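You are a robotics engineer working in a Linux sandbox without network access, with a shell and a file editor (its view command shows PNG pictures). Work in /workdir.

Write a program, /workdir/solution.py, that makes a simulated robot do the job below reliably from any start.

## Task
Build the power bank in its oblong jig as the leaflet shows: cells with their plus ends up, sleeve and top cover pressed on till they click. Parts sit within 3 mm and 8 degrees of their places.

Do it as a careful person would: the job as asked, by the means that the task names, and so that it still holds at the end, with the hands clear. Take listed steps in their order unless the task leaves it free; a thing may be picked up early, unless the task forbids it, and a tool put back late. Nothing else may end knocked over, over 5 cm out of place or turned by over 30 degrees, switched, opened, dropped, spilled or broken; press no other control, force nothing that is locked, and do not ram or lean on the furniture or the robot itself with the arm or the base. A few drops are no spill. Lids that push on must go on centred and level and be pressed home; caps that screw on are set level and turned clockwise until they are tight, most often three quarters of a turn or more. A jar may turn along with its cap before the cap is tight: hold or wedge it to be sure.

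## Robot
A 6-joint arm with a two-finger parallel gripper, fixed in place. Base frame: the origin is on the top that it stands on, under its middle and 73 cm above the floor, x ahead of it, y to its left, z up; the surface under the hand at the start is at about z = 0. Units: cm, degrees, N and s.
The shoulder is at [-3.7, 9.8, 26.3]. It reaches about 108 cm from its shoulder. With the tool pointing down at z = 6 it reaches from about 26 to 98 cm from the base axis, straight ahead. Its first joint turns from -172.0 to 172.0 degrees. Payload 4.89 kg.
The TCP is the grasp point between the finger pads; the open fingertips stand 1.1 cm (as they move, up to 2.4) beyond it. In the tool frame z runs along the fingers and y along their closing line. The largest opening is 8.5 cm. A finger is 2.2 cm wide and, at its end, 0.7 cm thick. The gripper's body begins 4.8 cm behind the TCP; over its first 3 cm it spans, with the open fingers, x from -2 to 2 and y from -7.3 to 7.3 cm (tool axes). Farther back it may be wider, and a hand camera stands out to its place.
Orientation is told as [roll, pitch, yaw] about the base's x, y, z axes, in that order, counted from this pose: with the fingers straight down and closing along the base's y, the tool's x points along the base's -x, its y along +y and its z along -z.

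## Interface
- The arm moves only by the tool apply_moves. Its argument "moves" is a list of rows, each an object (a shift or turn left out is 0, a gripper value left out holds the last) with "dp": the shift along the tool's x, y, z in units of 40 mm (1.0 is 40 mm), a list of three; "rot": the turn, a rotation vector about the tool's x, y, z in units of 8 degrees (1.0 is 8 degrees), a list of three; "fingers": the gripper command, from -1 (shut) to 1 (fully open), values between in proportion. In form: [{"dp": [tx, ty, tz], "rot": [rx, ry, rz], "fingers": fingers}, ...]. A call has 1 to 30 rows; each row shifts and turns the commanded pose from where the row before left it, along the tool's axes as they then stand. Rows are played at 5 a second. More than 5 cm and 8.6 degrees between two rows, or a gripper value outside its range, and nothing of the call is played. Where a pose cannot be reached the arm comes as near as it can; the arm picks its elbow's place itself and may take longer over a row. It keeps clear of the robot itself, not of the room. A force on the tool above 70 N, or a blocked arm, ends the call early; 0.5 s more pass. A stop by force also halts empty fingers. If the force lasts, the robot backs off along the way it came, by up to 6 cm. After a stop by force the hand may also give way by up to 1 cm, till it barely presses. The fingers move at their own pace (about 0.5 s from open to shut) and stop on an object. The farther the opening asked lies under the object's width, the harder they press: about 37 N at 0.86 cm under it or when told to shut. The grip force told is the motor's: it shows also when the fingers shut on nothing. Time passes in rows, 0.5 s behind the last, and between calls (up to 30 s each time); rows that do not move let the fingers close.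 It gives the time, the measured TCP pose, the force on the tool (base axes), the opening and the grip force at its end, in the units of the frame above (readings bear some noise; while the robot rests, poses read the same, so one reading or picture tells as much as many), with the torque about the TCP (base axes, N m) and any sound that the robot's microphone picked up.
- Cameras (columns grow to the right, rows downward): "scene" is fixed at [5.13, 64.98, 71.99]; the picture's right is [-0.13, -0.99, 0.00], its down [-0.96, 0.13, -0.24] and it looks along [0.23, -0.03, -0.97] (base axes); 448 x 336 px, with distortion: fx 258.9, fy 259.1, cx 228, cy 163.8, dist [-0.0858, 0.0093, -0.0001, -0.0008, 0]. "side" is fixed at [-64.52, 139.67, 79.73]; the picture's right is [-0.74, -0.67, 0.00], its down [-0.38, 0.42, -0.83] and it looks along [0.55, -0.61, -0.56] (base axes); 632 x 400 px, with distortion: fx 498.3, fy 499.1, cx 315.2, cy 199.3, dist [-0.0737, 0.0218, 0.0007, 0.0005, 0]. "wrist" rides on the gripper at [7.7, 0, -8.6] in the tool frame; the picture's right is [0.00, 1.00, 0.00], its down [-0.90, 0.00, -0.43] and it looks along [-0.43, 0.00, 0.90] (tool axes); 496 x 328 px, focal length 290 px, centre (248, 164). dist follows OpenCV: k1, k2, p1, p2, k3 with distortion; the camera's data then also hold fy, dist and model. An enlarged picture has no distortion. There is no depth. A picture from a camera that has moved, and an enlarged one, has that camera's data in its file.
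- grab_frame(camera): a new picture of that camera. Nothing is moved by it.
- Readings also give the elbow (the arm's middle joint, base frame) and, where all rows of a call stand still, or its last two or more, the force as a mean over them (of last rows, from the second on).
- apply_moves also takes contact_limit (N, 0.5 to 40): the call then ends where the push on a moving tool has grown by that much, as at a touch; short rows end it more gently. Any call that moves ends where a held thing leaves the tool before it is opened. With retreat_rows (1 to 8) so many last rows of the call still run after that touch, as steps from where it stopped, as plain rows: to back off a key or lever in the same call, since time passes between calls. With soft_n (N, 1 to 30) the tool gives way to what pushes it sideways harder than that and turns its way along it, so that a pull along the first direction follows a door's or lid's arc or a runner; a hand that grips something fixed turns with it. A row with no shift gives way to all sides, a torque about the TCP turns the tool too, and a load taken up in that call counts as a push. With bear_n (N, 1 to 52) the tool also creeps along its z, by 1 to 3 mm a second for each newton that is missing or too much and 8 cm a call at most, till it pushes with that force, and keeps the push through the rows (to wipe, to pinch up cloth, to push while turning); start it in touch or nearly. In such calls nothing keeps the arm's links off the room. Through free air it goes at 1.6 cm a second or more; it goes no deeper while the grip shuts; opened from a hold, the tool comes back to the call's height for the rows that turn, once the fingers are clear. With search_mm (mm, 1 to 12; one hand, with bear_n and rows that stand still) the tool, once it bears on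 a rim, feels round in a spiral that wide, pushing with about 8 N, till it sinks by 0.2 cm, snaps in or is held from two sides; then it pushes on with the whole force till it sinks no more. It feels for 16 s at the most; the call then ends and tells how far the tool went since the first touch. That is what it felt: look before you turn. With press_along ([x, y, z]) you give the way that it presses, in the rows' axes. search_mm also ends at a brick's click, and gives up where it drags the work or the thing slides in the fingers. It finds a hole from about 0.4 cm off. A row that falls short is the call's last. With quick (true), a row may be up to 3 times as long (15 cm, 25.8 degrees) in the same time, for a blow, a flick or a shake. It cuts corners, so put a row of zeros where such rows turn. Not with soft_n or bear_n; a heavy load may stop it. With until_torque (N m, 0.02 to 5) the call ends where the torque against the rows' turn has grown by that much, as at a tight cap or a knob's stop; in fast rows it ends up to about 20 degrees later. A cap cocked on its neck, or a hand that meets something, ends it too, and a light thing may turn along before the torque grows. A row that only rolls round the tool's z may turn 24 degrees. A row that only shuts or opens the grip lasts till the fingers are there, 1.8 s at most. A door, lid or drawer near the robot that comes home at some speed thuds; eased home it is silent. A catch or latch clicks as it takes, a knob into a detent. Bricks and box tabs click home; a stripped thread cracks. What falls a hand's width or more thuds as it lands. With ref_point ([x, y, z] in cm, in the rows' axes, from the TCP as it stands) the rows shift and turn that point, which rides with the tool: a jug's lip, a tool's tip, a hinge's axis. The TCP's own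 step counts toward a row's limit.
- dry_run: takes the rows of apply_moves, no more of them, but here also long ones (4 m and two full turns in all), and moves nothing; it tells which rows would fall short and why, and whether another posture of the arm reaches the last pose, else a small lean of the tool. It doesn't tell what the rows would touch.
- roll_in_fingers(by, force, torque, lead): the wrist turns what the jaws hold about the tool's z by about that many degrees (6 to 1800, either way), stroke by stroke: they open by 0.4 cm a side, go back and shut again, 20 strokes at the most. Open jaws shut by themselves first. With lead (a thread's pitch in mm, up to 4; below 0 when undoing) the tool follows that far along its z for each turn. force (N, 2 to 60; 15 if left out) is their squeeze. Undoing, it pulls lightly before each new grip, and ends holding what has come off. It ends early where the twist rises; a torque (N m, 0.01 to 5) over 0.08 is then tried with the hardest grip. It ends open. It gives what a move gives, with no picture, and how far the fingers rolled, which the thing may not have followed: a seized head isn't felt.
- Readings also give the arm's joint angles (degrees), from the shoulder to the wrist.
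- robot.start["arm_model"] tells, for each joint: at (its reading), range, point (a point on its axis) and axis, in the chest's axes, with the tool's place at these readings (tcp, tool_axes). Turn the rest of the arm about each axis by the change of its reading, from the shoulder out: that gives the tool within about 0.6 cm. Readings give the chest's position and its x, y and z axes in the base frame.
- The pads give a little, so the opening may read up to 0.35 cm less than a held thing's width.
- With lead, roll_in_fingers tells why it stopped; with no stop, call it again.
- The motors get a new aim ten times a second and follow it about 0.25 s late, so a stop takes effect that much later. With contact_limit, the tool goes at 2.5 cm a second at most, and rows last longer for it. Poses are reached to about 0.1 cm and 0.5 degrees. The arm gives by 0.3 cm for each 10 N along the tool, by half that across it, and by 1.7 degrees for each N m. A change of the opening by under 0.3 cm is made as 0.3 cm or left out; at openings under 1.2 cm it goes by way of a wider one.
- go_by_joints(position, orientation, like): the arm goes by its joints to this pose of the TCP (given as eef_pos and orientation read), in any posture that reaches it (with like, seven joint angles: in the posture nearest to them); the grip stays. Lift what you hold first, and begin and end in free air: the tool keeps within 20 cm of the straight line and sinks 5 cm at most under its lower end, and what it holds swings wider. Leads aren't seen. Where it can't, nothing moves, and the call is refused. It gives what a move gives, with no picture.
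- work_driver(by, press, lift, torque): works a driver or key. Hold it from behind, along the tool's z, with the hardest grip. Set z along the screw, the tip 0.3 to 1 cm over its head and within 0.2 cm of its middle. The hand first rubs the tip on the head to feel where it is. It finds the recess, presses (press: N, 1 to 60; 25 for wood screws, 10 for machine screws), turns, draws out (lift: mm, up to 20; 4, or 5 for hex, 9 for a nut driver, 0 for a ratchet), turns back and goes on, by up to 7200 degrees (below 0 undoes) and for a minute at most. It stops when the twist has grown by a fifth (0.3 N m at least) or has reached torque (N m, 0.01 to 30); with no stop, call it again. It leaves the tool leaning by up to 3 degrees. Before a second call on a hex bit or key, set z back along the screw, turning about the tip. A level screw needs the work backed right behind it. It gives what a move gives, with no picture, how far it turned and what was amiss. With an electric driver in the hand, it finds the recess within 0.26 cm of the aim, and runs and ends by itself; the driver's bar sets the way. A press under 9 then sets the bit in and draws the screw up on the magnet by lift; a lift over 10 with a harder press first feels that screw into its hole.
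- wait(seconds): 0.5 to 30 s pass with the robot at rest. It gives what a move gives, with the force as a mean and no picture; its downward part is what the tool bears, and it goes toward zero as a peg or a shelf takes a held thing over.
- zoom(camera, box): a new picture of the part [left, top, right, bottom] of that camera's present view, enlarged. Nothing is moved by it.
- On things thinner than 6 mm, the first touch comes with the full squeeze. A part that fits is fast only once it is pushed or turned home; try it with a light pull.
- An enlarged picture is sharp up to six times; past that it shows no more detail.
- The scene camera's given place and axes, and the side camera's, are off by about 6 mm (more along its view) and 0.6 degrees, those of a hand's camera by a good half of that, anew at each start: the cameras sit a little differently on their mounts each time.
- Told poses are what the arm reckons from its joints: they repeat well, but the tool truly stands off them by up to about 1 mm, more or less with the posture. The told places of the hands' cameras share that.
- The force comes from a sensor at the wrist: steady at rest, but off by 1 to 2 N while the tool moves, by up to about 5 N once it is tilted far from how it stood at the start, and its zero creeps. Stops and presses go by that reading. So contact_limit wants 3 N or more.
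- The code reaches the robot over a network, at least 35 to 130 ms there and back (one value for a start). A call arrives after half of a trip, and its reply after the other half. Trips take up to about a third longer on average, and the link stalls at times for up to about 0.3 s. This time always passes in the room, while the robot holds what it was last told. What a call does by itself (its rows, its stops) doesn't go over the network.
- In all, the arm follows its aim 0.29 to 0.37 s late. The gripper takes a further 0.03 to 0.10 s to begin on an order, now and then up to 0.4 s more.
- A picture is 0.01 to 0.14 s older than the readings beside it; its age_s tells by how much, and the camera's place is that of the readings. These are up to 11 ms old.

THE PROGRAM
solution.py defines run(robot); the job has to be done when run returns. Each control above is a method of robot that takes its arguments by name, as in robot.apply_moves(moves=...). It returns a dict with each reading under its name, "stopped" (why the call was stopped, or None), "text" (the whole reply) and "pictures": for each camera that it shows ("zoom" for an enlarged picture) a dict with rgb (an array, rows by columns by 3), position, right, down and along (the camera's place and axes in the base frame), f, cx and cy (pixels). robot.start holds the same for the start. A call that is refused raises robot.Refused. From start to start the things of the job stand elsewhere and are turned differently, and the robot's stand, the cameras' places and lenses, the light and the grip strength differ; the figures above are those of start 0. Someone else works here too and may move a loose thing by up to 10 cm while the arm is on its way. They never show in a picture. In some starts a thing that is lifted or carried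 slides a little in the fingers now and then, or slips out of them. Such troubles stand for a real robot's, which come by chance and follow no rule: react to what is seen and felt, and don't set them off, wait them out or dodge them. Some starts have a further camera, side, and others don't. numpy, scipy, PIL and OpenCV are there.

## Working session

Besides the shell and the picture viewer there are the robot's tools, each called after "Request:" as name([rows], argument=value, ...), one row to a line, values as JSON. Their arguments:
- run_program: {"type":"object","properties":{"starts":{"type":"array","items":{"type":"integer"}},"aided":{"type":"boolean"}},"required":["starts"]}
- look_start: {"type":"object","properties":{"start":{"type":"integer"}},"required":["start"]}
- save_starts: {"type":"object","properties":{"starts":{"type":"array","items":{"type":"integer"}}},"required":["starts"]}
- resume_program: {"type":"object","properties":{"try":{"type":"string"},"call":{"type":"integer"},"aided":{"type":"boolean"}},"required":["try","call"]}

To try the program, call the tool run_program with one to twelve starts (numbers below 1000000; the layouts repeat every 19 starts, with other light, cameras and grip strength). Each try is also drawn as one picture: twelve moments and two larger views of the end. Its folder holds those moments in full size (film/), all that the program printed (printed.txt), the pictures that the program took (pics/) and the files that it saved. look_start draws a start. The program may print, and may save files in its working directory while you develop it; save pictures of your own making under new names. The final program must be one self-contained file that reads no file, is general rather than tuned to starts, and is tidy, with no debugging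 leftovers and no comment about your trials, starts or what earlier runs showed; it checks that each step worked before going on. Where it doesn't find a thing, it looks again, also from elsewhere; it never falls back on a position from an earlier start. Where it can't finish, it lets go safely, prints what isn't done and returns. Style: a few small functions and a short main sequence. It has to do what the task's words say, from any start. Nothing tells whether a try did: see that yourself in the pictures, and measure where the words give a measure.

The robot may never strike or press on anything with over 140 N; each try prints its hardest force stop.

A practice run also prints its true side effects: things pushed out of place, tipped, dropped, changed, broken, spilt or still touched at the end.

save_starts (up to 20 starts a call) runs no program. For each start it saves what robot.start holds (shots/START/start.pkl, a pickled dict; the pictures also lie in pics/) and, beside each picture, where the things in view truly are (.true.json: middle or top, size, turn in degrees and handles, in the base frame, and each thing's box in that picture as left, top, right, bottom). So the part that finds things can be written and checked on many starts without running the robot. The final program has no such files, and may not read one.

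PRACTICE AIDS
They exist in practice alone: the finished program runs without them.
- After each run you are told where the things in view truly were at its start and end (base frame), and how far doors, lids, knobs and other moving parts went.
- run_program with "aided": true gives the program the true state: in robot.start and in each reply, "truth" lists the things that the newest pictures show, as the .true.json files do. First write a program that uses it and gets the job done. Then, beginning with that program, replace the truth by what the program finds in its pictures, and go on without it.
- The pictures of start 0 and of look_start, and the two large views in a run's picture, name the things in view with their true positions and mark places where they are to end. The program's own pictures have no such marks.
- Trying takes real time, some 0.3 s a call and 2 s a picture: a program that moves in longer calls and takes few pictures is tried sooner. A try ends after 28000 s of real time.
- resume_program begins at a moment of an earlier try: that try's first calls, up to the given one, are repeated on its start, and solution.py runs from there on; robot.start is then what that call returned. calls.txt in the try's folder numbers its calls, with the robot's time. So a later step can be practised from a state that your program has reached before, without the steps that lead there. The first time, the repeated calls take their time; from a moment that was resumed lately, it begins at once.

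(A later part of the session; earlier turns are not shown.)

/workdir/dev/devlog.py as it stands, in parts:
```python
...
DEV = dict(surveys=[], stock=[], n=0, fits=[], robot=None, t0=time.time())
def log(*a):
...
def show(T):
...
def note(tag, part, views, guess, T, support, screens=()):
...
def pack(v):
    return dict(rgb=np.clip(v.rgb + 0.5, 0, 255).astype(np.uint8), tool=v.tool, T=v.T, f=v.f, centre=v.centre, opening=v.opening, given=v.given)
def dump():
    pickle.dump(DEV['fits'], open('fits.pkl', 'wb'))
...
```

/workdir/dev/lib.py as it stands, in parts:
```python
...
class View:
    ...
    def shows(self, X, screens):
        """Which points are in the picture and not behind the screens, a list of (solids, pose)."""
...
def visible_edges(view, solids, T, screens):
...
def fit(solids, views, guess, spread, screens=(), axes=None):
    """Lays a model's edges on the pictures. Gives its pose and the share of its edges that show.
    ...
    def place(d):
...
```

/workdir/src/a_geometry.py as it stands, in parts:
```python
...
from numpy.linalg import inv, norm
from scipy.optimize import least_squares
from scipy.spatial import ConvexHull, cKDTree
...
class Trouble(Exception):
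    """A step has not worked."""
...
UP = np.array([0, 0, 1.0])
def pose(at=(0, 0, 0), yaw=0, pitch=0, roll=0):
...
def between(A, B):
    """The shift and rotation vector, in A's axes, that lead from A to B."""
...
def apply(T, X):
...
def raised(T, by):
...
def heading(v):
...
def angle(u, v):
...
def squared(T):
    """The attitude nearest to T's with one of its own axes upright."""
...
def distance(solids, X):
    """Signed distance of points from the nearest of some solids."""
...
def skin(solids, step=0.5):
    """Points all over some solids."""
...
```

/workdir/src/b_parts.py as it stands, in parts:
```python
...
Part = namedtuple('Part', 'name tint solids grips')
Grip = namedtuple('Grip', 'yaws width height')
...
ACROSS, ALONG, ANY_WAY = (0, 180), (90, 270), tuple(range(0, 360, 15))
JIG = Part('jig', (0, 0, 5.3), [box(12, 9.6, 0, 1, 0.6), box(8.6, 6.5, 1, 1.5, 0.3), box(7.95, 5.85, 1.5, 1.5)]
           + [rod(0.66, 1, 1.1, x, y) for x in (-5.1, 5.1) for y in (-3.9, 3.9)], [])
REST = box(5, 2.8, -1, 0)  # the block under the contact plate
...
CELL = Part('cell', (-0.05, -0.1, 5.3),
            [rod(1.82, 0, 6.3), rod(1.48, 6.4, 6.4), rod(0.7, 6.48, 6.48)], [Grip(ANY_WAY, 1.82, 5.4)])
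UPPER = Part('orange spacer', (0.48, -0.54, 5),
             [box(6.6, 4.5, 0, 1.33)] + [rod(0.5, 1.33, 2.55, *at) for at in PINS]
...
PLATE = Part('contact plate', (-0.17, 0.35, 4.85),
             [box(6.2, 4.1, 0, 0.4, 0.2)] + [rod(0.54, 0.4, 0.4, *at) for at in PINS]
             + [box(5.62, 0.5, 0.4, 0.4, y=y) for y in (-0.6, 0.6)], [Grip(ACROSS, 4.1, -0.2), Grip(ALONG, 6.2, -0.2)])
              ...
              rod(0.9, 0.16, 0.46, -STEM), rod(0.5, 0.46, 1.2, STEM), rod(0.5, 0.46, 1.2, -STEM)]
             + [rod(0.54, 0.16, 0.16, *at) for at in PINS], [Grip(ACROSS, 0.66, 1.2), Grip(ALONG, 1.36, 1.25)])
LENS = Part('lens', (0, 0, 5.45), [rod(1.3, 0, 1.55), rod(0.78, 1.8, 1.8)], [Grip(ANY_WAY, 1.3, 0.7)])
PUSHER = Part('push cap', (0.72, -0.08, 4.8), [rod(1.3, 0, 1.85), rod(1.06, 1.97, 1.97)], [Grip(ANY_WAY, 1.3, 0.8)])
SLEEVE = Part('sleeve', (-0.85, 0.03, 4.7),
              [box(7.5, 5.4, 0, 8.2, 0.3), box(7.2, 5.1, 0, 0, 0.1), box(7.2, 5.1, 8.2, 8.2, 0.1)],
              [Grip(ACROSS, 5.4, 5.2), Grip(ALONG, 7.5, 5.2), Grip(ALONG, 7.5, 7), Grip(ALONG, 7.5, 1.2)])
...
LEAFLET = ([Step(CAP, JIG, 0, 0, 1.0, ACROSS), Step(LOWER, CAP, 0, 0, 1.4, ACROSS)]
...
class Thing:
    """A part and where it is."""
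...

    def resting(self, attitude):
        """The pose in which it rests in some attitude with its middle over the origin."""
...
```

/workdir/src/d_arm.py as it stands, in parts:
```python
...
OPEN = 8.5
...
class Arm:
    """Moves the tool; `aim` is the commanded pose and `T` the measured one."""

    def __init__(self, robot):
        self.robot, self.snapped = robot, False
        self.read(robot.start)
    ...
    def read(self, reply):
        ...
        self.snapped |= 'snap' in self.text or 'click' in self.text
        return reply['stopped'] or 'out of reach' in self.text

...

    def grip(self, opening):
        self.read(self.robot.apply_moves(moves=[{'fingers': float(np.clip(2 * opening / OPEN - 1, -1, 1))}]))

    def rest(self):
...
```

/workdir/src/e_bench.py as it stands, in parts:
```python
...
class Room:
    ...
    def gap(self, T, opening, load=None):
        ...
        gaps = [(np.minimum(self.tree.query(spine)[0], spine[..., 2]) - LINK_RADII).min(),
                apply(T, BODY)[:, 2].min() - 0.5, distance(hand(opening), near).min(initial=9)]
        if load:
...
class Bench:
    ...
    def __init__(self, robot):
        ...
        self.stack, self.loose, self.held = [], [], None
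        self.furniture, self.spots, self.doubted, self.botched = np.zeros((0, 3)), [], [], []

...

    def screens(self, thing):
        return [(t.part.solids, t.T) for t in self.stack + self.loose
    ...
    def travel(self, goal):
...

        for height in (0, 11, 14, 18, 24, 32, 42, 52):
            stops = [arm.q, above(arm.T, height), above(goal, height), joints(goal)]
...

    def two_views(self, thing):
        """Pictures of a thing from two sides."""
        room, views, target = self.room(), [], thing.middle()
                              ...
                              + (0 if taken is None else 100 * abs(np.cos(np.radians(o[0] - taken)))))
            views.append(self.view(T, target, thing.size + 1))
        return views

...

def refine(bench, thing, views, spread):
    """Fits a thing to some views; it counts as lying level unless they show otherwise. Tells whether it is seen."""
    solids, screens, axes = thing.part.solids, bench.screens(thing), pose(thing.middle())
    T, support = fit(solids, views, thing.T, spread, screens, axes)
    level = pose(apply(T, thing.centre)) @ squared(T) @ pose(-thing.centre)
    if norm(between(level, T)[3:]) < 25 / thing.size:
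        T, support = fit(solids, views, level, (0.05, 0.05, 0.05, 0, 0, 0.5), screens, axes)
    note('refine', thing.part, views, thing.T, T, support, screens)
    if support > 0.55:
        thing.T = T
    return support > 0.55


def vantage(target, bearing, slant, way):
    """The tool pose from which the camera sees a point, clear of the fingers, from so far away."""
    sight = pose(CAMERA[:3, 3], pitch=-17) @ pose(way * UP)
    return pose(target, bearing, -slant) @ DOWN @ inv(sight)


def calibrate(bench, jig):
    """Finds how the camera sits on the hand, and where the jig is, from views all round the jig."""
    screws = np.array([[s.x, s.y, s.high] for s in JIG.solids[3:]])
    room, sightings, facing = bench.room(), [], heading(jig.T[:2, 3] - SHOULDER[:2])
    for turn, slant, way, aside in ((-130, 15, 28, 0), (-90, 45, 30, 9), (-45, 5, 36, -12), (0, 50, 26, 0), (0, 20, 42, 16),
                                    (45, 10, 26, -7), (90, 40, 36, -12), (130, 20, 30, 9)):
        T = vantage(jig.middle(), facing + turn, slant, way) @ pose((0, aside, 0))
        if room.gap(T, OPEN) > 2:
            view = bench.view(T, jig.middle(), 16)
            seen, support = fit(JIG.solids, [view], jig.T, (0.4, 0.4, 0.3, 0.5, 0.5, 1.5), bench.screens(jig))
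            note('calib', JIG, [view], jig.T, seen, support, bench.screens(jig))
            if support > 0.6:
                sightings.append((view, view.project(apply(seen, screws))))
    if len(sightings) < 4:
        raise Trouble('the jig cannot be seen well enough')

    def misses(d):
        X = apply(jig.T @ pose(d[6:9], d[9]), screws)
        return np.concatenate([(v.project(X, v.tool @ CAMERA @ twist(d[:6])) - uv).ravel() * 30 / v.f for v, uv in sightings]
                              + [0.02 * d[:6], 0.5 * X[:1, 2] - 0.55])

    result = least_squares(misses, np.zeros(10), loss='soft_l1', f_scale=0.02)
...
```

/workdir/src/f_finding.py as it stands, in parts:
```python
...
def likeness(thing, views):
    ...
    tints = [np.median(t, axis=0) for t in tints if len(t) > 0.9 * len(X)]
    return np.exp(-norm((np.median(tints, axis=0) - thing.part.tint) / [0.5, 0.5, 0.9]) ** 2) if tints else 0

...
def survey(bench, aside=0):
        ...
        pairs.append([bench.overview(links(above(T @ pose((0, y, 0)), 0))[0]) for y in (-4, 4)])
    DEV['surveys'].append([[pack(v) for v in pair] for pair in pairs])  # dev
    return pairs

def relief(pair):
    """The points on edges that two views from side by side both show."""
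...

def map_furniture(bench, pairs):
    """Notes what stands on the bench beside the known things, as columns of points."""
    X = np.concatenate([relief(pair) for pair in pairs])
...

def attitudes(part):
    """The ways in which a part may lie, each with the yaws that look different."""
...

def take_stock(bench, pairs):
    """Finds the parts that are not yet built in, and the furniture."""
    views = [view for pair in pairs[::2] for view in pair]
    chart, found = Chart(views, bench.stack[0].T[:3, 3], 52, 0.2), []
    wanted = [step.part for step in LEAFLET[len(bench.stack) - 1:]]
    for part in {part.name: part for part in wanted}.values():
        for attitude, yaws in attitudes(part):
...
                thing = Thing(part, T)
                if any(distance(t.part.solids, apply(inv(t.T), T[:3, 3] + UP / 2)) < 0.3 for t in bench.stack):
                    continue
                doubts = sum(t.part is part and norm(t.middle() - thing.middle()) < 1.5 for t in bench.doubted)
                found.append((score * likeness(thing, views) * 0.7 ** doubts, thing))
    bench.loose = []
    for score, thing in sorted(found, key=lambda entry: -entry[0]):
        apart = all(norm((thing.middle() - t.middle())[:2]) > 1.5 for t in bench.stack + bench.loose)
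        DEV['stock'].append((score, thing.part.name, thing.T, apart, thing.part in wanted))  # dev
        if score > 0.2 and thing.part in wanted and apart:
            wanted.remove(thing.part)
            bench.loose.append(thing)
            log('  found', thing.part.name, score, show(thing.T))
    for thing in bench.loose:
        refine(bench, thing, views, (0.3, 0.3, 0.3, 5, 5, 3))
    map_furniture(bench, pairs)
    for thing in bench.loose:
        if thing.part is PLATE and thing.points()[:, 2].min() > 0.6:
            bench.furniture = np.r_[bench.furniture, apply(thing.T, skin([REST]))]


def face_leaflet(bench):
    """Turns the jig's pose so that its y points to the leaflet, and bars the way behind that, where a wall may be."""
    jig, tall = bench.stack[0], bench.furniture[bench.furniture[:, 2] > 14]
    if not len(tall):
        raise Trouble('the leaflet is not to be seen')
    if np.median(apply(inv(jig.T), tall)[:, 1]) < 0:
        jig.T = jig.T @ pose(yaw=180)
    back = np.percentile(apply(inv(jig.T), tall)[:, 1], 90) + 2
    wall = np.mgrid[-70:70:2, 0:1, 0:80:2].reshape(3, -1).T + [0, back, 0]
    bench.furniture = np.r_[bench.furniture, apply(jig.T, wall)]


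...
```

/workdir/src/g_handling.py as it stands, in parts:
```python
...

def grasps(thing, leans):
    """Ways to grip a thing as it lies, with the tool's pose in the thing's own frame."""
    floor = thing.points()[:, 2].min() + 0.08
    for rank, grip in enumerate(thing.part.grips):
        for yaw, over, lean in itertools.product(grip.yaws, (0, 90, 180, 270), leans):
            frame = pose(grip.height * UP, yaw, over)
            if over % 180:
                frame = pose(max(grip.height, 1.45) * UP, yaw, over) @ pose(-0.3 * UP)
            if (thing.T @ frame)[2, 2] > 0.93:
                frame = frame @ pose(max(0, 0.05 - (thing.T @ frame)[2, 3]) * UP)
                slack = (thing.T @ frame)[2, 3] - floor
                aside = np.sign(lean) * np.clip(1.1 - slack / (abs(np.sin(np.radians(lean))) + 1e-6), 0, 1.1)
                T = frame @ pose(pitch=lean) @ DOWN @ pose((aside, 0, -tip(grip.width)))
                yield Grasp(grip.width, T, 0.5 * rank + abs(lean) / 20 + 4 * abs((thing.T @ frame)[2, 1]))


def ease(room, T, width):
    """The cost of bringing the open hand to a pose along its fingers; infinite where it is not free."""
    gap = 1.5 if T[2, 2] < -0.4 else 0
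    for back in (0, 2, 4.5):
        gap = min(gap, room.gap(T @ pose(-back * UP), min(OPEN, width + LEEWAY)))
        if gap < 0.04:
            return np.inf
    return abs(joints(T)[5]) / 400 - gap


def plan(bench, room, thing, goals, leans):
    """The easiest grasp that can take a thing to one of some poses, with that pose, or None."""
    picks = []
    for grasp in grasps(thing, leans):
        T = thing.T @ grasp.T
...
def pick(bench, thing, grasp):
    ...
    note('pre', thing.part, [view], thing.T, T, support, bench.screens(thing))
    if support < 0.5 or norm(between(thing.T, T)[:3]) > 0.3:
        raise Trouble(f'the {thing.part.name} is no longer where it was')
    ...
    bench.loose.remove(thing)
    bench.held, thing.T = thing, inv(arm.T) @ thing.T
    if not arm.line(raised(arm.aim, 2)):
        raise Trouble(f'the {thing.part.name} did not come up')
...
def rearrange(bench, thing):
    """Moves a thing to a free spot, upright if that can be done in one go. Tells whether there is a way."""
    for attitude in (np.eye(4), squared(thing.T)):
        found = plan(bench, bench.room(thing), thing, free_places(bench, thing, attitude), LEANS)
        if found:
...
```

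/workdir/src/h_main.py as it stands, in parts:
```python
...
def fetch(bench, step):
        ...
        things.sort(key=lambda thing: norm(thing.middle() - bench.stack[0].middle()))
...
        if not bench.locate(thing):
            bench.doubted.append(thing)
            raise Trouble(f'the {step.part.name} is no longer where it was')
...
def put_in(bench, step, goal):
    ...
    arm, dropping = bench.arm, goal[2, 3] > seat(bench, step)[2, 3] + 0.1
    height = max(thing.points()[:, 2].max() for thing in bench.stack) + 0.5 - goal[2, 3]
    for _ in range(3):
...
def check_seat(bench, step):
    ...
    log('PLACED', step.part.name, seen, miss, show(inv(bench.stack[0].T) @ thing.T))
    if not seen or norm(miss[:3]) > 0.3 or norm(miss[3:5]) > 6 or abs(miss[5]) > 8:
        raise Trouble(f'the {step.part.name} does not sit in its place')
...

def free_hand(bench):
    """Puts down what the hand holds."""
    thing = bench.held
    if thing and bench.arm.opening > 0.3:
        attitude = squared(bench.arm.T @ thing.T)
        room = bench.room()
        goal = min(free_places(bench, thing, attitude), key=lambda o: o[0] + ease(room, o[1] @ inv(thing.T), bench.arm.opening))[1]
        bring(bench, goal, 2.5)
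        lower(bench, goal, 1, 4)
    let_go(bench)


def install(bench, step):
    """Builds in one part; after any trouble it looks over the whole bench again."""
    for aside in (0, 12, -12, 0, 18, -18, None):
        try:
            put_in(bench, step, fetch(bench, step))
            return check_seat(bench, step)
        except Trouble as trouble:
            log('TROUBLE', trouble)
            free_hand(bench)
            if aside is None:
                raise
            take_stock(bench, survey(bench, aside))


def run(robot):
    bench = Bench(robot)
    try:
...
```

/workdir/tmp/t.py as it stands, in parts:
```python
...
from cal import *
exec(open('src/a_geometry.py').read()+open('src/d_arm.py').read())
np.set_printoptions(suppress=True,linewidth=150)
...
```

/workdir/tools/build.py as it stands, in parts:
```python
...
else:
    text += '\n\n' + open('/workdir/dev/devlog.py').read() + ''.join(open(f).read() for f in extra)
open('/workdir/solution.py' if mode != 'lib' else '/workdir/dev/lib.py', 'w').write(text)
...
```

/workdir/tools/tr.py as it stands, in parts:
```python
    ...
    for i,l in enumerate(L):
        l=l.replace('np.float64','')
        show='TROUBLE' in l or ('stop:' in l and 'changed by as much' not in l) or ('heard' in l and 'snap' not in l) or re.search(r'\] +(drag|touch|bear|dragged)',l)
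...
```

```bash
cd /workdir && cp -r src tmp/src_v1 && python3 - <<'E'
def sub(p,*pairs):
    p='src/'+p; s=open(p).read()
    for a,b in pairs:
        assert s.count(a)==1,(p,a,s.count(a))
        s=s.replace(a,b)
    open(p,'w').write(s)
def cut(p,a,b,new):
    p='src/'+p; s=open(p).read(); i=s.index(a); j=s.index(b,i) if b else len(s)
    open(p,'w').write(s[:i]+new+s[j:])
open('tools/ed.py','w').write('''def sub(p,*pairs):
    p='/workdir/src/'+p; s=open(p).read()
    for a,b in pairs:
        assert s.count(a)==1,(p,a,s.count(a))
        s=s.replace(a,b)
    open(p,'w').write(s)
def cut(p,a,b,new):
    p='/workdir/src/'+p; s=open(p).read(); i=s.index(a); j=s.index(b,i) if b else len(s)
    open(p,'w').write(s[:i]+new+s[j:])
''')
sub('a_geometry.py',("from scipy.optimize","from scipy.cluster.hierarchy import fclusterdata\nfrom scipy.optimize"))
sub('b_parts.py',
 ("[Grip(ACROSS, 0.66, 1.2), Grip(ALONG, 1.36, 1.25)])","\n             [Grip(ACROSS, 0.66, 1.2), Grip(ALONG, 1.36, 1.25), Grip(ALONG, 6.2, -0.3), Grip(ACROSS, 4.1, -0.3)])"),
 ("[Grip(ANY_WAY, 1.3, 0.7)])","[Grip(ANY_WAY, 1.3, 0.7)])"),
 ("UPPER = Part(","CELL_SIDE = (-0.42, -0.27, 4.85)\nUPPER = Part("),
 ('''    def resting(self''','''    def turned(self, attitude):
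        """Its pose when turned about its middle into some attitude."""
        return pose(self.middle() - attitude[:3, :3] @ self.centre - attitude[:3, 3]) @ attitude

    def resting(self'''))
s=open('src/b_parts.py').read().replace("PINS], \n","PINS],\n"); open('src/b_parts.py','w').write(s)
sub('d_arm.py',
 ("self.robot, self.snapped = robot, False","self.robot, self.snapped, self.load = robot, False, 0"),
 ("`aim` is the commanded pose and `T` the measured one.","`aim` is the commanded pose, `T` the measured one and `load` the width of what it holds."),
 ("""        return reply['stopped'] or""","""        if self.opening < self.load - 0.4:
            self.aim, self.load = self.T, 0
            log('   slipped', show(self.T @ DOWN), self.opening, reply['stopped'])
            raise Trouble('a part has slipped out of the fingers')
        return reply['stopped'] or"""),
 ("""    def grip(self, opening):
""","""    def grip(self, opening):
        self.load = 0
"""))
sub('e_bench.py',
 ("self.furniture, self.spots, self.doubted, self.botched = np.zeros((0, 3)), [], [], []","self.fixtures = self.furniture = np.zeros((0, 3))\n        self.spots, self.doubted, self.botched = [], [], []"),
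 ("(0, 11, 14, 18, 24, 32, 42, 52)","(0, 11, 14, 17, 19, 21, 24, 28, 34, 42, 52)"),
 ("""                apply(T, BODY)[:, 2].min() - 0.5,""","""                apply(T, BODY)[:, 2].min() - 0.5,"""),
 ('''    def screens(self, thing):''','''    def missing(self):
        """The parts whose whereabouts are not known."""
        parts = [step.part for step in LEAFLET]
        for thing in self.stack[1:] + self.loose:
            parts.remove(thing.part)
        return parts

    def screens(self, thing):'''),
 ('''    def two_views(self, thing):
        """Pictures of a thing from two sides."""''','''    def two_views(self, thing, margin=1):
        """Pictures of a thing from two sides."""'''),
 ("thing.size + 1))\n        return views","thing.size + margin))\n        return views"))
cut('e_bench.py','def refine(','def vantage','''def refine(bench, thing, views, spread):
    """Fits a thing to some views; it counts as lying level unless they show otherwise. Tells whether it is seen."""
    solids, screens, axes = thing.part.solids, bench.screens(thing), pose(thing.middle())
    T, support = fit(solids, views, thing.T, spread, screens, axes)
    if thing.part in ROUND:
        T = pose(T[:3, 3], heading(T[:3, 2]), angle(T[:3, 2], UP))
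    level = Thing(thing.part, T).turned(squared(T))
    if norm(between(level, T)[3:]) < 25 / thing.size:
        T, support = fit(solids, views, level, (0.05, 0.05, 0.05, 0, 0, 0.5), screens, axes)
    note('refine', thing.part, views, thing.T, T, support, screens)
    if support > 0.6:
        thing.T = T
    return support > 0.6


def search(bench, thing, views):
    """Tries a thing in all attitudes round its middle, the likely ones first, and takes the one that fits best."""
    solids, screens, fits = thing.part.solids, bench.screens(thing), []

    def attempt(guess, spread):
        T, support = fit(solids, views, guess, spread, screens, pose(apply(guess, thing.centre)))
        points = sum(len(visible_edges(view, solids, T, screens)[0]) for view in views)
        fits.append(((support - 0.5) * points * (apply(T, thing.skin)[:, 2].min() > -0.5), support, T))
        fits.sort(key=lambda entry: -entry[0])

    attempt(thing.T, (0.3, 0.3, 0.3, 5, 5, 5))
    for tilt in (0, 90, 180, 30, 150, 60, 120):
        spins = (0,) if thing.part in ROUND or tilt % 180 == 0 else (0, 90) if tilt == 90 else (0, 45, 90, 135)
        for yaw, spin in itertools.product(range(0, 360 if tilt % 90 else 180, 30), spins):
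            attempt(thing.turned(pose(yaw=yaw, pitch=tilt) @ pose(yaw=spin)), (0.7, 0.7, 0.5, 10, 10, 10))
        if tilt != 0 and fits[0][1] > 0.8:
            break
    for _, _, T in fits[:3]:
        for flip in (pose(), pose(yaw=180), pose(pitch=180), pose(roll=180)):
            attempt(Thing(thing.part, T).turned(T @ flip), (0.2, 0.2, 0.2, 3, 3, 3))
    log('  search', thing.part.name, len(fits), [(round(e), round(s, 2), round(angle(T[:3, 2], UP))) for e, s, T in fits[:6]])
    _, support, thing.T = fits[0]
    return support


''')
sub('f_finding.py',
 ("    return np.exp(-norm((np.median(tints, axis=0) - thing.part.tint)","    own = CELL_SIDE if thing.part is CELL and abs(thing.T[2, 2]) < 0.9 else thing.part.tint\n    return np.exp(-norm((np.median(tints, axis=0) - own)"),
 ("    DEV['surveys'].append([[pack(v) for v in pair] for pair in pairs])  # dev","    keep(bench, pairs)  # dev"),
 ("def relief(pair):","def stereo(pair):"))
cut('f_finding.py','def map_furniture','def attitudes','''def relief(bench, pairs):
    """Points on all that stands on the bench."""
    X = np.concatenate([stereo(pair) for pair in pairs])
    X = X[(X[:, 2] > 0.65) & (norm(X[:, :2] - bench.stack[0].T[:2, 3], axis=1) < 70)]
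    X = X[(X[:, 2] < 14) | (norm(X[:, :2] - SHOULDER[:2], axis=1) > 28)]
    cubes, counts = np.unique(np.rint(X / [0.6, 0.6, 0.4]), axis=0, return_counts=True)
    X = cubes[counts > 2] * [0.6, 0.6, 0.4]
    return X[cKDTree(X).query_ball_point(X, 1.2 + X[:, 2] / 6, return_length=True) > 3 + X[:, 2]]


def apart(X, things, gap):
    """Those points that keep a gap from some things."""
    for thing in things:
        X = X[distance(thing.part.solids, apply(inv(thing.T), X)) > gap]
    return X


def map_furniture(bench, X):
    """Notes what stands on the bench beside the fixtures and the known things, as columns of points."""
    X = apart(X, bench.stack + bench.loose, 1.3)
    X = X[np.argsort(-X[:, 2])]
    X = X[np.unique(X[:, :2], axis=0, return_index=True)[1]]
    bench.furniture = np.concatenate([bench.fixtures] + [X[X[:, 2] > down] - down * UP for down in np.arange(0, 60, 1.5)])


''')
cut('f_finding.py','def take_stock','def face_leaflet','''def take_stock(bench, pairs):
    """Looks for the missing parts in the ways in which parts are laid out."""
    views = [view for pair in pairs[::2] for view in pair]
    chart, found = Chart(views, bench.stack[0].T[:3, 3], 52, 0.2), []
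    for part in {part.name: part for part in bench.missing()}.values():
        for attitude, yaws in attitudes(part):
            for score, T in chart.candidates(part, attitude, yaws, 20):
                thing = Thing(part, T)
                doubts = sum(t.part is part and norm(t.middle() - thing.middle()) < 1.5 for t in bench.doubted)
                if len(apart(T[None, :3, 3] + UP / 2, bench.stack, 0.3)):
                    found.append((score * likeness(thing, views) * 0.7 ** doubts, thing))
    known = len(bench.loose)
    for score, thing in sorted(found, key=lambda entry: -entry[0]):
        alone = all(norm((thing.middle() - t.middle())[:2]) > 1.5 for t in bench.stack + bench.loose)
        DEV['stock'].append((score, thing.part.name, thing.T, alone, thing.part in bench.missing()))  # dev
        if score > 0.2 and thing.part in bench.missing() and alone:
            bench.loose.append(thing)
            log('  found', thing.part.name, score, show(thing.T))
    for thing in bench.loose[known:]:
        refine(bench, thing, views, (0.3, 0.3, 0.3, 5, 5, 3))
        bench.fixtures = apart(bench.fixtures, [thing], 1.3)
        if thing.part is PLATE and thing.points()[:, 2].min() > 0.6:
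            bench.fixtures = np.r_[bench.fixtures, apply(thing.T, skin([REST]))]


def novelties(bench, X):
    """The middles of the biggest clumps of points that belong to nothing known."""
    X = apart(X[X[:, 2] < 20], bench.stack + bench.loose, 0.6)
    X = X[cKDTree(bench.fixtures).query(X)[0] > 1 + X[:, 2] / 20]
    labels = fclusterdata(X, 2.5, 'distance') if len(X) > 1 else np.zeros(len(X), int)
    clumps = sorted((X[labels == label] for label in set(labels)), key=len, reverse=True)
    log('  clumps', [(len(c), c.mean(0).round(1).tolist()) for c in clumps[:6]])
    return [clump.mean(0) for clump in clumps[:5] if len(clump) > 3]


def find_strays(bench, X, views):
    """Looks for the missing parts, lying in any way, where something new is on the bench."""
    for middle in novelties(bench, X):
        near, found = [view for view in views if view.shows(middle[None], [])[0]][::2], []
        for part in {part.name: part for part in bench.missing()}.values():
            thing = Thing(part, pose(middle - Thing(part, pose()).centre))
            found.append((search(bench, thing, near) * likeness(thing, near) ** 0.5, thing))
            log('  stray', part.name, found[-1][0], show(thing.T))
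        score, thing = max(found, key=lambda entry: entry[0], default=(0, None))
        if score > 0.3:
            close = bench.two_views(thing, 3)
            search(bench, thing, close)
            if refine(bench, thing, close, (0.1, 0.1, 0.1, 2, 2, 2)):
                bench.loose.append(thing)


def look_again(bench, aside):
    """Surveys the bench anew, and finds the parts that are no longer where they were."""
    pairs = survey(bench, aside)
    views, X = [view for pair in pairs for view in pair], relief(bench, pairs)
    steep = [view for pair in pairs[::2] for view in pair]
    bench.loose = [thing for thing in bench.loose if refine(bench, thing, steep, (0.2, 0.2, 0.2, 2, 2, 2))]
    log('missing', [part.name for part in bench.missing()])
    map_furniture(bench, X)
    find_strays(bench, X, views)
    take_stock(bench, pairs)
    map_furniture(bench, X)


''')
sub('f_finding.py',
 ("""    wall = np.mgrid[-70:70:2, 0:1, 0:80:2].reshape(3, -1).T + [0, back, 0]
    bench.furniture = np.r_[bench.furniture, apply(jig.T, wall)]""","""    bench.fixtures = apply(jig.T, np.mgrid[-70:70:2, 0:1, 0:80:2].reshape(3, -1).T + [0, back, 0])
    bench.furniture = np.r_[bench.furniture, bench.fixtures]"""),
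 ("""    map_furniture(bench, pairs)
    face""","""    map_furniture(bench, relief(bench, pairs))
    face"""),
 ("""    take_stock(bench, pairs)
    corners""","""    take_stock(bench, pairs)
    map_furniture(bench, relief(bench, pairs))
    bench.fixtures = bench.furniture
    corners"""))
cut('g_handling.py','def grasps','def plan','''def grasps(thing, leans):
    """Ways to grip a thing as it lies, with the tool's pose in the thing's own frame."""
    floor = thing.points()[:, 2].min() + 0.08
    for rank, grip in enumerate(thing.part.grips):
        for yaw, over in itertools.product(grip.yaws, (0, 90, 180, 270)):
            frame = pose(grip.height * UP, yaw, over)
            if over:
                frame = pose(max(grip.height, 1.45 * (thing.part in ROUND)) * UP, yaw, over) @ pose(-0.6 * UP)
            _, askew, upright, height = (thing.T @ frame)[2]
            if upright > 0.7 and abs(askew) < 0.6:
                frame = frame @ pose(max(0, 0.05 + abs(askew) * (grip.width + LEEWAY) / 2 - height) * UP)
                for lean in leans:
                    slope, _, _, height = (thing.T @ frame @ pose(pitch=lean) @ DOWN)[2]
                    aside = np.sign(slope) * np.clip(1.1 - max(0, height - floor) / (abs(slope) + 1e-6), 0, 1.1)
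                    T = frame @ pose(pitch=lean) @ DOWN @ pose((aside * (abs(slope) > 0.1), 0, -tip(grip.width)))
                    yield Grasp(grip.width, T, 0.5 * rank + abs(lean) / 20)


def ease(room, T, width):
    """The cost of bringing the open hand to a pose along its fingers; infinite where it is not free."""
    corners = apply(T, np.array([[x, y * width / 2, tip(width)] for x in (-1.1, 1.1) for y in (-1, 1)]))
    gap = 1.5 if T[2, 2] < -0.4 and corners[:, 2].min() > -0.3 else 0
    for back in (0, 2, 4.5):
        gap = gap and min(gap, room.gap(T @ pose(-back * UP), min(OPEN, width + LEEWAY)))
        if gap < 0.04:
            return np.inf
    return abs(joints(T)[5]) / 400 + 4 * abs(T[2, 1]) - gap


''')
sub('g_handling.py',
 ("if support < 0.5 or norm","if support < 0.6 or norm"),
 ("""    bench.held, thing.T = thing, inv(arm.T) @ thing.T
    if not arm.line(raised(arm.aim, 2)):""","""    lift = 2 + (max(0, bench.summit() - thing.points()[:, 2].min()) if bench.on_jig(thing) else 0)
    bench.held, arm.load, thing.T = thing, arm.opening, inv(arm.T) @ thing.T
    if not arm.line(raised(arm.aim, lift)):"""),
 ("""    for attitude in (np.eye(4), squared(thing.T)):
""","""    tilt = 90 if thing.part in ROUND + (SLEEVE,) else 65
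    halfway = [pose(pitch=tilt), pose(roll=tilt)] if thing.T[2, 2] < -0.4 else []
    for attitude in [np.eye(4)] + halfway + [squared(thing.T)]:
"""),
 ("""upright if that can be done in one go. Tells""","""upright or else as far turned up as can be. Tells"""))
sub('e_bench.py',('''    def screens(self, thing):''','''    def summit(self):
        return max(thing.points()[:, 2].max() for thing in self.stack)

    def on_jig(self, thing):
        return np.all(abs(apply(inv(self.stack[0].T), thing.middle())[:2]) < (4.5, 3.5))

    def screens(self, thing):'''))
sub('h_main.py',
 ("""        thing = next((thing for thing in things if plan(bench, bench.room(thing), thing, goals, (0,))), things[0])
        if not bench.locate(thing):
""","""        thing = next((t for t in things if bench.on_jig(t) or plan(bench, bench.room(t), t, goals[::3], (0,))), things[0])
        if not bench.locate(thing):
            bench.loose.remove(thing)
"""),
 ("max(thing.points()[:, 2].max() for thing in bench.stack) + 0.5","bench.summit() + 0.5"),
 ("norm(miss[:3]) > 0.3 or","norm(miss[:2]) > 0.35 or abs(miss[2]) > 0.25 or"),
 ("            take_stock(bench, survey(bench, aside))","            look_again(bench, aside)"),
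 ("(0, 12, -12, 0, 18, -18, None)","(0, 0, 10, -10, 0, 15, -15, 0, None)"))
cut('h_main.py','def free_hand','def install','''def free_hand(bench):
    """Puts down what the hand still holds, and draws it back."""
    arm, thing, room = bench.arm, bench.held, bench.room()
    try:
        arm.rest()
        if arm.load:
            places = free_places(bench, thing, squared(arm.T @ thing.T))
            _, goal = min(places, key=lambda place: place[0] + ease(room, place[1] @ inv(thing.T), arm.load))
            bench.travel(raised(goal, 3) @ inv(thing.T))
            lower(bench, goal, 3, 4)
    except Trouble as trouble:
        log('TROUBLE in free_hand', trouble)
    if not arm.load:
        bench.held = None
    if arm.T[2, 3] < 20 or arm.load:
        let_go(bench)


''')
s=open('dev/devlog.py').read()
s=s.replace("def dump():","""def keep(bench, pairs):
    DEV['surveys'].append(dict(pairs=[[pack(v) for v in pair] for pair in pairs], fixtures=bench.fixtures.astype(np.float32), spots=bench.spots, mount=bench.mount,
        stack=[(t.part.name, t.T) for t in bench.stack], loose=[(t.part.name, t.T) for t in bench.loose]))
def dump():""")
open('dev/devlog.py','w').write(s)
E
python3 tools/build.py lib
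cat > tmp/t18.py <<'E'
import sys,re,glob,os,time; sys.path[:0]=['/workdir/tools']
from sv import *
os.chdir('/workdir/tmp'); lib.log=lambda *a:print(*[np.round(x,2).tolist() if isinstance(x,(np.ndarray,float)) else x for x in a]); lib.note=lambda *a:0
cv2.setNumThreads(1)
run,k,part=sys.argv[1],int(sys.argv[2]),PARTS[sys.argv[3]]
d='/workdir/runs/'+run; txt=open(d+'/log.txt').read(); S=pickle.load(open(d+'/surveys.pkl','rb')); F=load(run)
v=[f for f in F.values() if f['tag']=='refine'][-1]['views'][0]
b=Bench.__new__(Bench); b.mount=inv(v['tool'])@v['T']; b.fixtures=np.zeros((0,3))
J=eval(re.search(r'calib \[.*?\] (\[.*?\]) rms',txt).group(1)); b.stack=[Thing(JIG,pose(J[:3],J[3]))]
def things(t,n): return [Thing(PARTS[m.group(1)],pose(p[:3],*p[3:])) for m in list(re.finditer(r'fit\d+ refine (\D+) (\[.*?\]) sup',t))[:n] for p in [eval(m.group(2))]]
b.loose=things(txt,15)
map_furniture(b,relief(b,[[mkview(v,b) for v in p] for p in S[0]])); b.fixtures=b.furniture
pre=txt.split('TROUBLE')[:k]; 
for m in re.finditer(r'PLACED (\D+) True \[.*?\] (\[.*?\])',''.join(pre)): p=eval(m.group(2)); b.stack.append(Thing(PARTS[m.group(1)],b.stack[0].T@pose(p[:3],*p[3:])))
pairs=[[mkview(v,b) for v in p] for p in S[k]]; steep=[v for p in pairs[::2] for v in p]
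t0=time.time(); b.loose=[t for t in b.loose if refine(b,t,steep,(.2,.2,.2,2,2,2))]; print([p.name for p in b.missing()],time.time()-t0)
X=relief(b,pairs); b.two_views=lambda t,m: 1/0
try: find_strays(b,X,[v for p in pairs for v in p])
except ZeroDivisionError: print('time',time.time()-t0)
E
(python3 tmp/t18.py 019_start5 1 cell; python3 tmp/t18.py 019_start3 1 cell) > tmp/o1.txt 2>&1 & (python3 tmp/t18.py 019_start10 1 cell; python3 tmp/t18.py 019_start1 1 cell ) > tmp/o2.txt 2>&1; wait; cat tmp/o1.txt tmp/o2.txt | sed 's/np.float64//g'
```

```text
lib 1268 lines
['cell'] 15.250389814376831
  clumps [(105, [58.2, -3.7, 1.1]), (19, [15.0, 7.2, 10.1]), (16, [13.4, 8.0, 1.7]), (10, [81.4, 19.0, 2.6]), (8, [5.4, 22.1, 1.3]), (5, [44.8, 67.3, 1.0])]
  search cell 79 [(11, (0.58), 106), (11, (0.58), 106), (2, (0.51), 104), (0, (0.48), 18), (0, (0.51), 25), (0, (0.51), 25)]
  stray cell 0.29 [58.94, -8.99, 2.21, -86.31, 73.96, 174.46]
  search cell 79 [(30, (0.76), 93), (29, (0.76), 93), (29, (0.76), 93), (16, (0.64), 141), (13, (0.61), 142), (13, (0.61), 142)]
  stray cell 0.31 [14.24, 6.63, 10.72, -60.12, 86.23, -154.42]
time 33.59041690826416
['orange spacer'] 16.637489795684814
  clumps [(186, [52.9, -52.3, 1.1]), (14, [103.2, -91.3, 0.8]), (10, [101.5, -103.2, 0.9]), (9, [94.2, -46.9, 3.6]), (8, [111.5, -91.4, 1.2]), (5, [19.2, 5.8, 1.9])]
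  search orange spacer 31 [(172, (0.98), 1), (172, (0.98), 1), (172, (0.98), 1), (172, (0.98), 1), (172, (0.98), 1), (168, (0.98), 1)]
  stray orange spacer 0.91 [52.9, -52.33, 0.05, 39.46, -0.42, -1.02]
time 29.39944887161255
['cell'] 16.361822605133057
  clumps [(111, [65.7, -3.4, 1.2]), (22, [37.4, 38.0, 6.3]), (9, [101.6, -1.7, 1.2]), (5, [141.1, 21.1, 12.2]), (5, [99.0, -4.3, 2.5]), (3, [15.0, -12.8, 9.7])]
  search cell 25 [(61, (0.95), 93), (55, (0.92), 91), (55, (0.92), 91), (54, (0.91), 90), (54, (1.0), 86), (54, (1.0), 86)]
  stray cell 0.74 [62.54, -3.9, 0.7, 111.38, 80.13, 105.45]
time 24.722043991088867
['sleeve'] 15.74201488494873
  clumps [(215, [21.0, 49.7, 4.8]), (49, [4.1, 47.7, 0.9]), (18, [24.0, 103.9, 2.7]), (14, [21.6, 141.5, 1.0]), (11, [12.9, 69.7, 6.3]), (10, [12.1, 104.1, 2.6])]
  search sleeve 31 [(135, (0.99), 90), (135, (0.99), 90), (134, (0.99), 90), (134, (0.99), 90), (132, (0.98), 90), (130, (1.0), 90)]
  stray sleeve 0.92 [17.33, 51.1, 2.63, 72.24, -1.1, 90.2]
time 29.912598371505737
```

```bash
cd /workdir && python3 - <<'E'
import sys; sys.path.insert(0,'tools')
from ed import *
sub('f_finding.py',
 ("near, found = [view for view in views if view.shows(middle[None], [])[0]][::2], []","near = sorted(views, key=lambda view: angle(middle - view.T[:3, 3], view.T[:3, 2] - 0.2 * view.T[:3, 1]))[:4]\n        found = []"),
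 ("""    X = apart(X[X[:, 2] < 20], bench.stack + bench.loose, 0.6)
""","""    X = X[(X[:, 2] < 20) & (abs(norm(X[:, :2] - SHOULDER[:2], axis=1) - 68) < 40)]
    X = apart(X, bench.stack + bench.loose, 0.6)
"""))
cut('h_main.py','def install','def run','''def install(bench, step):
    """Builds in one part. After any trouble it looks over the whole bench again, from one place after another."""
    for aside in (None, 0, 0, 10, -10, 0, 15, -15, 0):
        try:
            if aside is not None:
                look_again(bench, aside)
            put_in(bench, step, fetch(bench, step))
            return check_seat(bench, step)
        except Trouble as trouble:
            log('TROUBLE', trouble)
            last = trouble
            free_hand(bench)
    raise last


''')
E
python3 tools/build.py lib; python3 tmp/t18.py 019_start5 1 cell > tmp/o1.txt 2>&1 & python3 tmp/t18.py 019_start10 1 cell > tmp/o2.txt 2>&1; wait; cat tmp/o1.txt tmp/o2.txt | sed 's/np.float64//g'
```

```text
lib 1271 lines
['cell'] 17.195961475372314
  clumps [(105, [58.2, -3.7, 1.1]), (10, [81.4, 19.0, 2.6]), (5, [44.8, 67.3, 1.0]), (4, [80.8, 7.5, 1.9]), (3, [41.0, -3.8, 6.8]), (3, [62.2, 9.4, 1.6])]
  search cell 67 [(86, (0.93), 89), (86, (0.93), 89), (75, (0.88), 87), (70, (0.97), 90), (70, (0.97), 90), (12, (0.56), 105)]
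  stray cell 0.67 [55.28, -4.38, 0.59, 98.63, 77.38, 85.78]
time 43.74028182029724
['cell'] 18.849053621292114
  clumps [(111, [65.7, -3.4, 1.2]), (22, [37.4, 38.0, 6.3]), (9, [101.6, -1.7, 1.2]), (5, [99.0, -4.3, 2.5]), (3, [84.6, 16.8, 0.9]), (1, [27.6, 24.0, 0.8])]
  search cell 25 [(89, (0.95), 90), (88, (0.94), 91), (88, (0.94), 91), (85, (0.93), 88), (85, (0.93), 88), (83, (0.92), 88)]
  stray cell 0.74 [62.58, -3.87, 0.76, 99.62, 79.71, 92.61]
time 33.30791711807251
```

```bash
cd /workdir && ls && wc -l src/*.py
```

```text
dev
pics
runs
shots
solution.py
src
start0
tmp
tools
  116 src/a_geometry.py
   83 src/b_parts.py
  146 src/c_vision.py
  137 src/d_arm.py
  205 src/e_bench.py
  237 src/f_finding.py
  202 src/g_handling.py
  110 src/h_main.py
 1236 total
```

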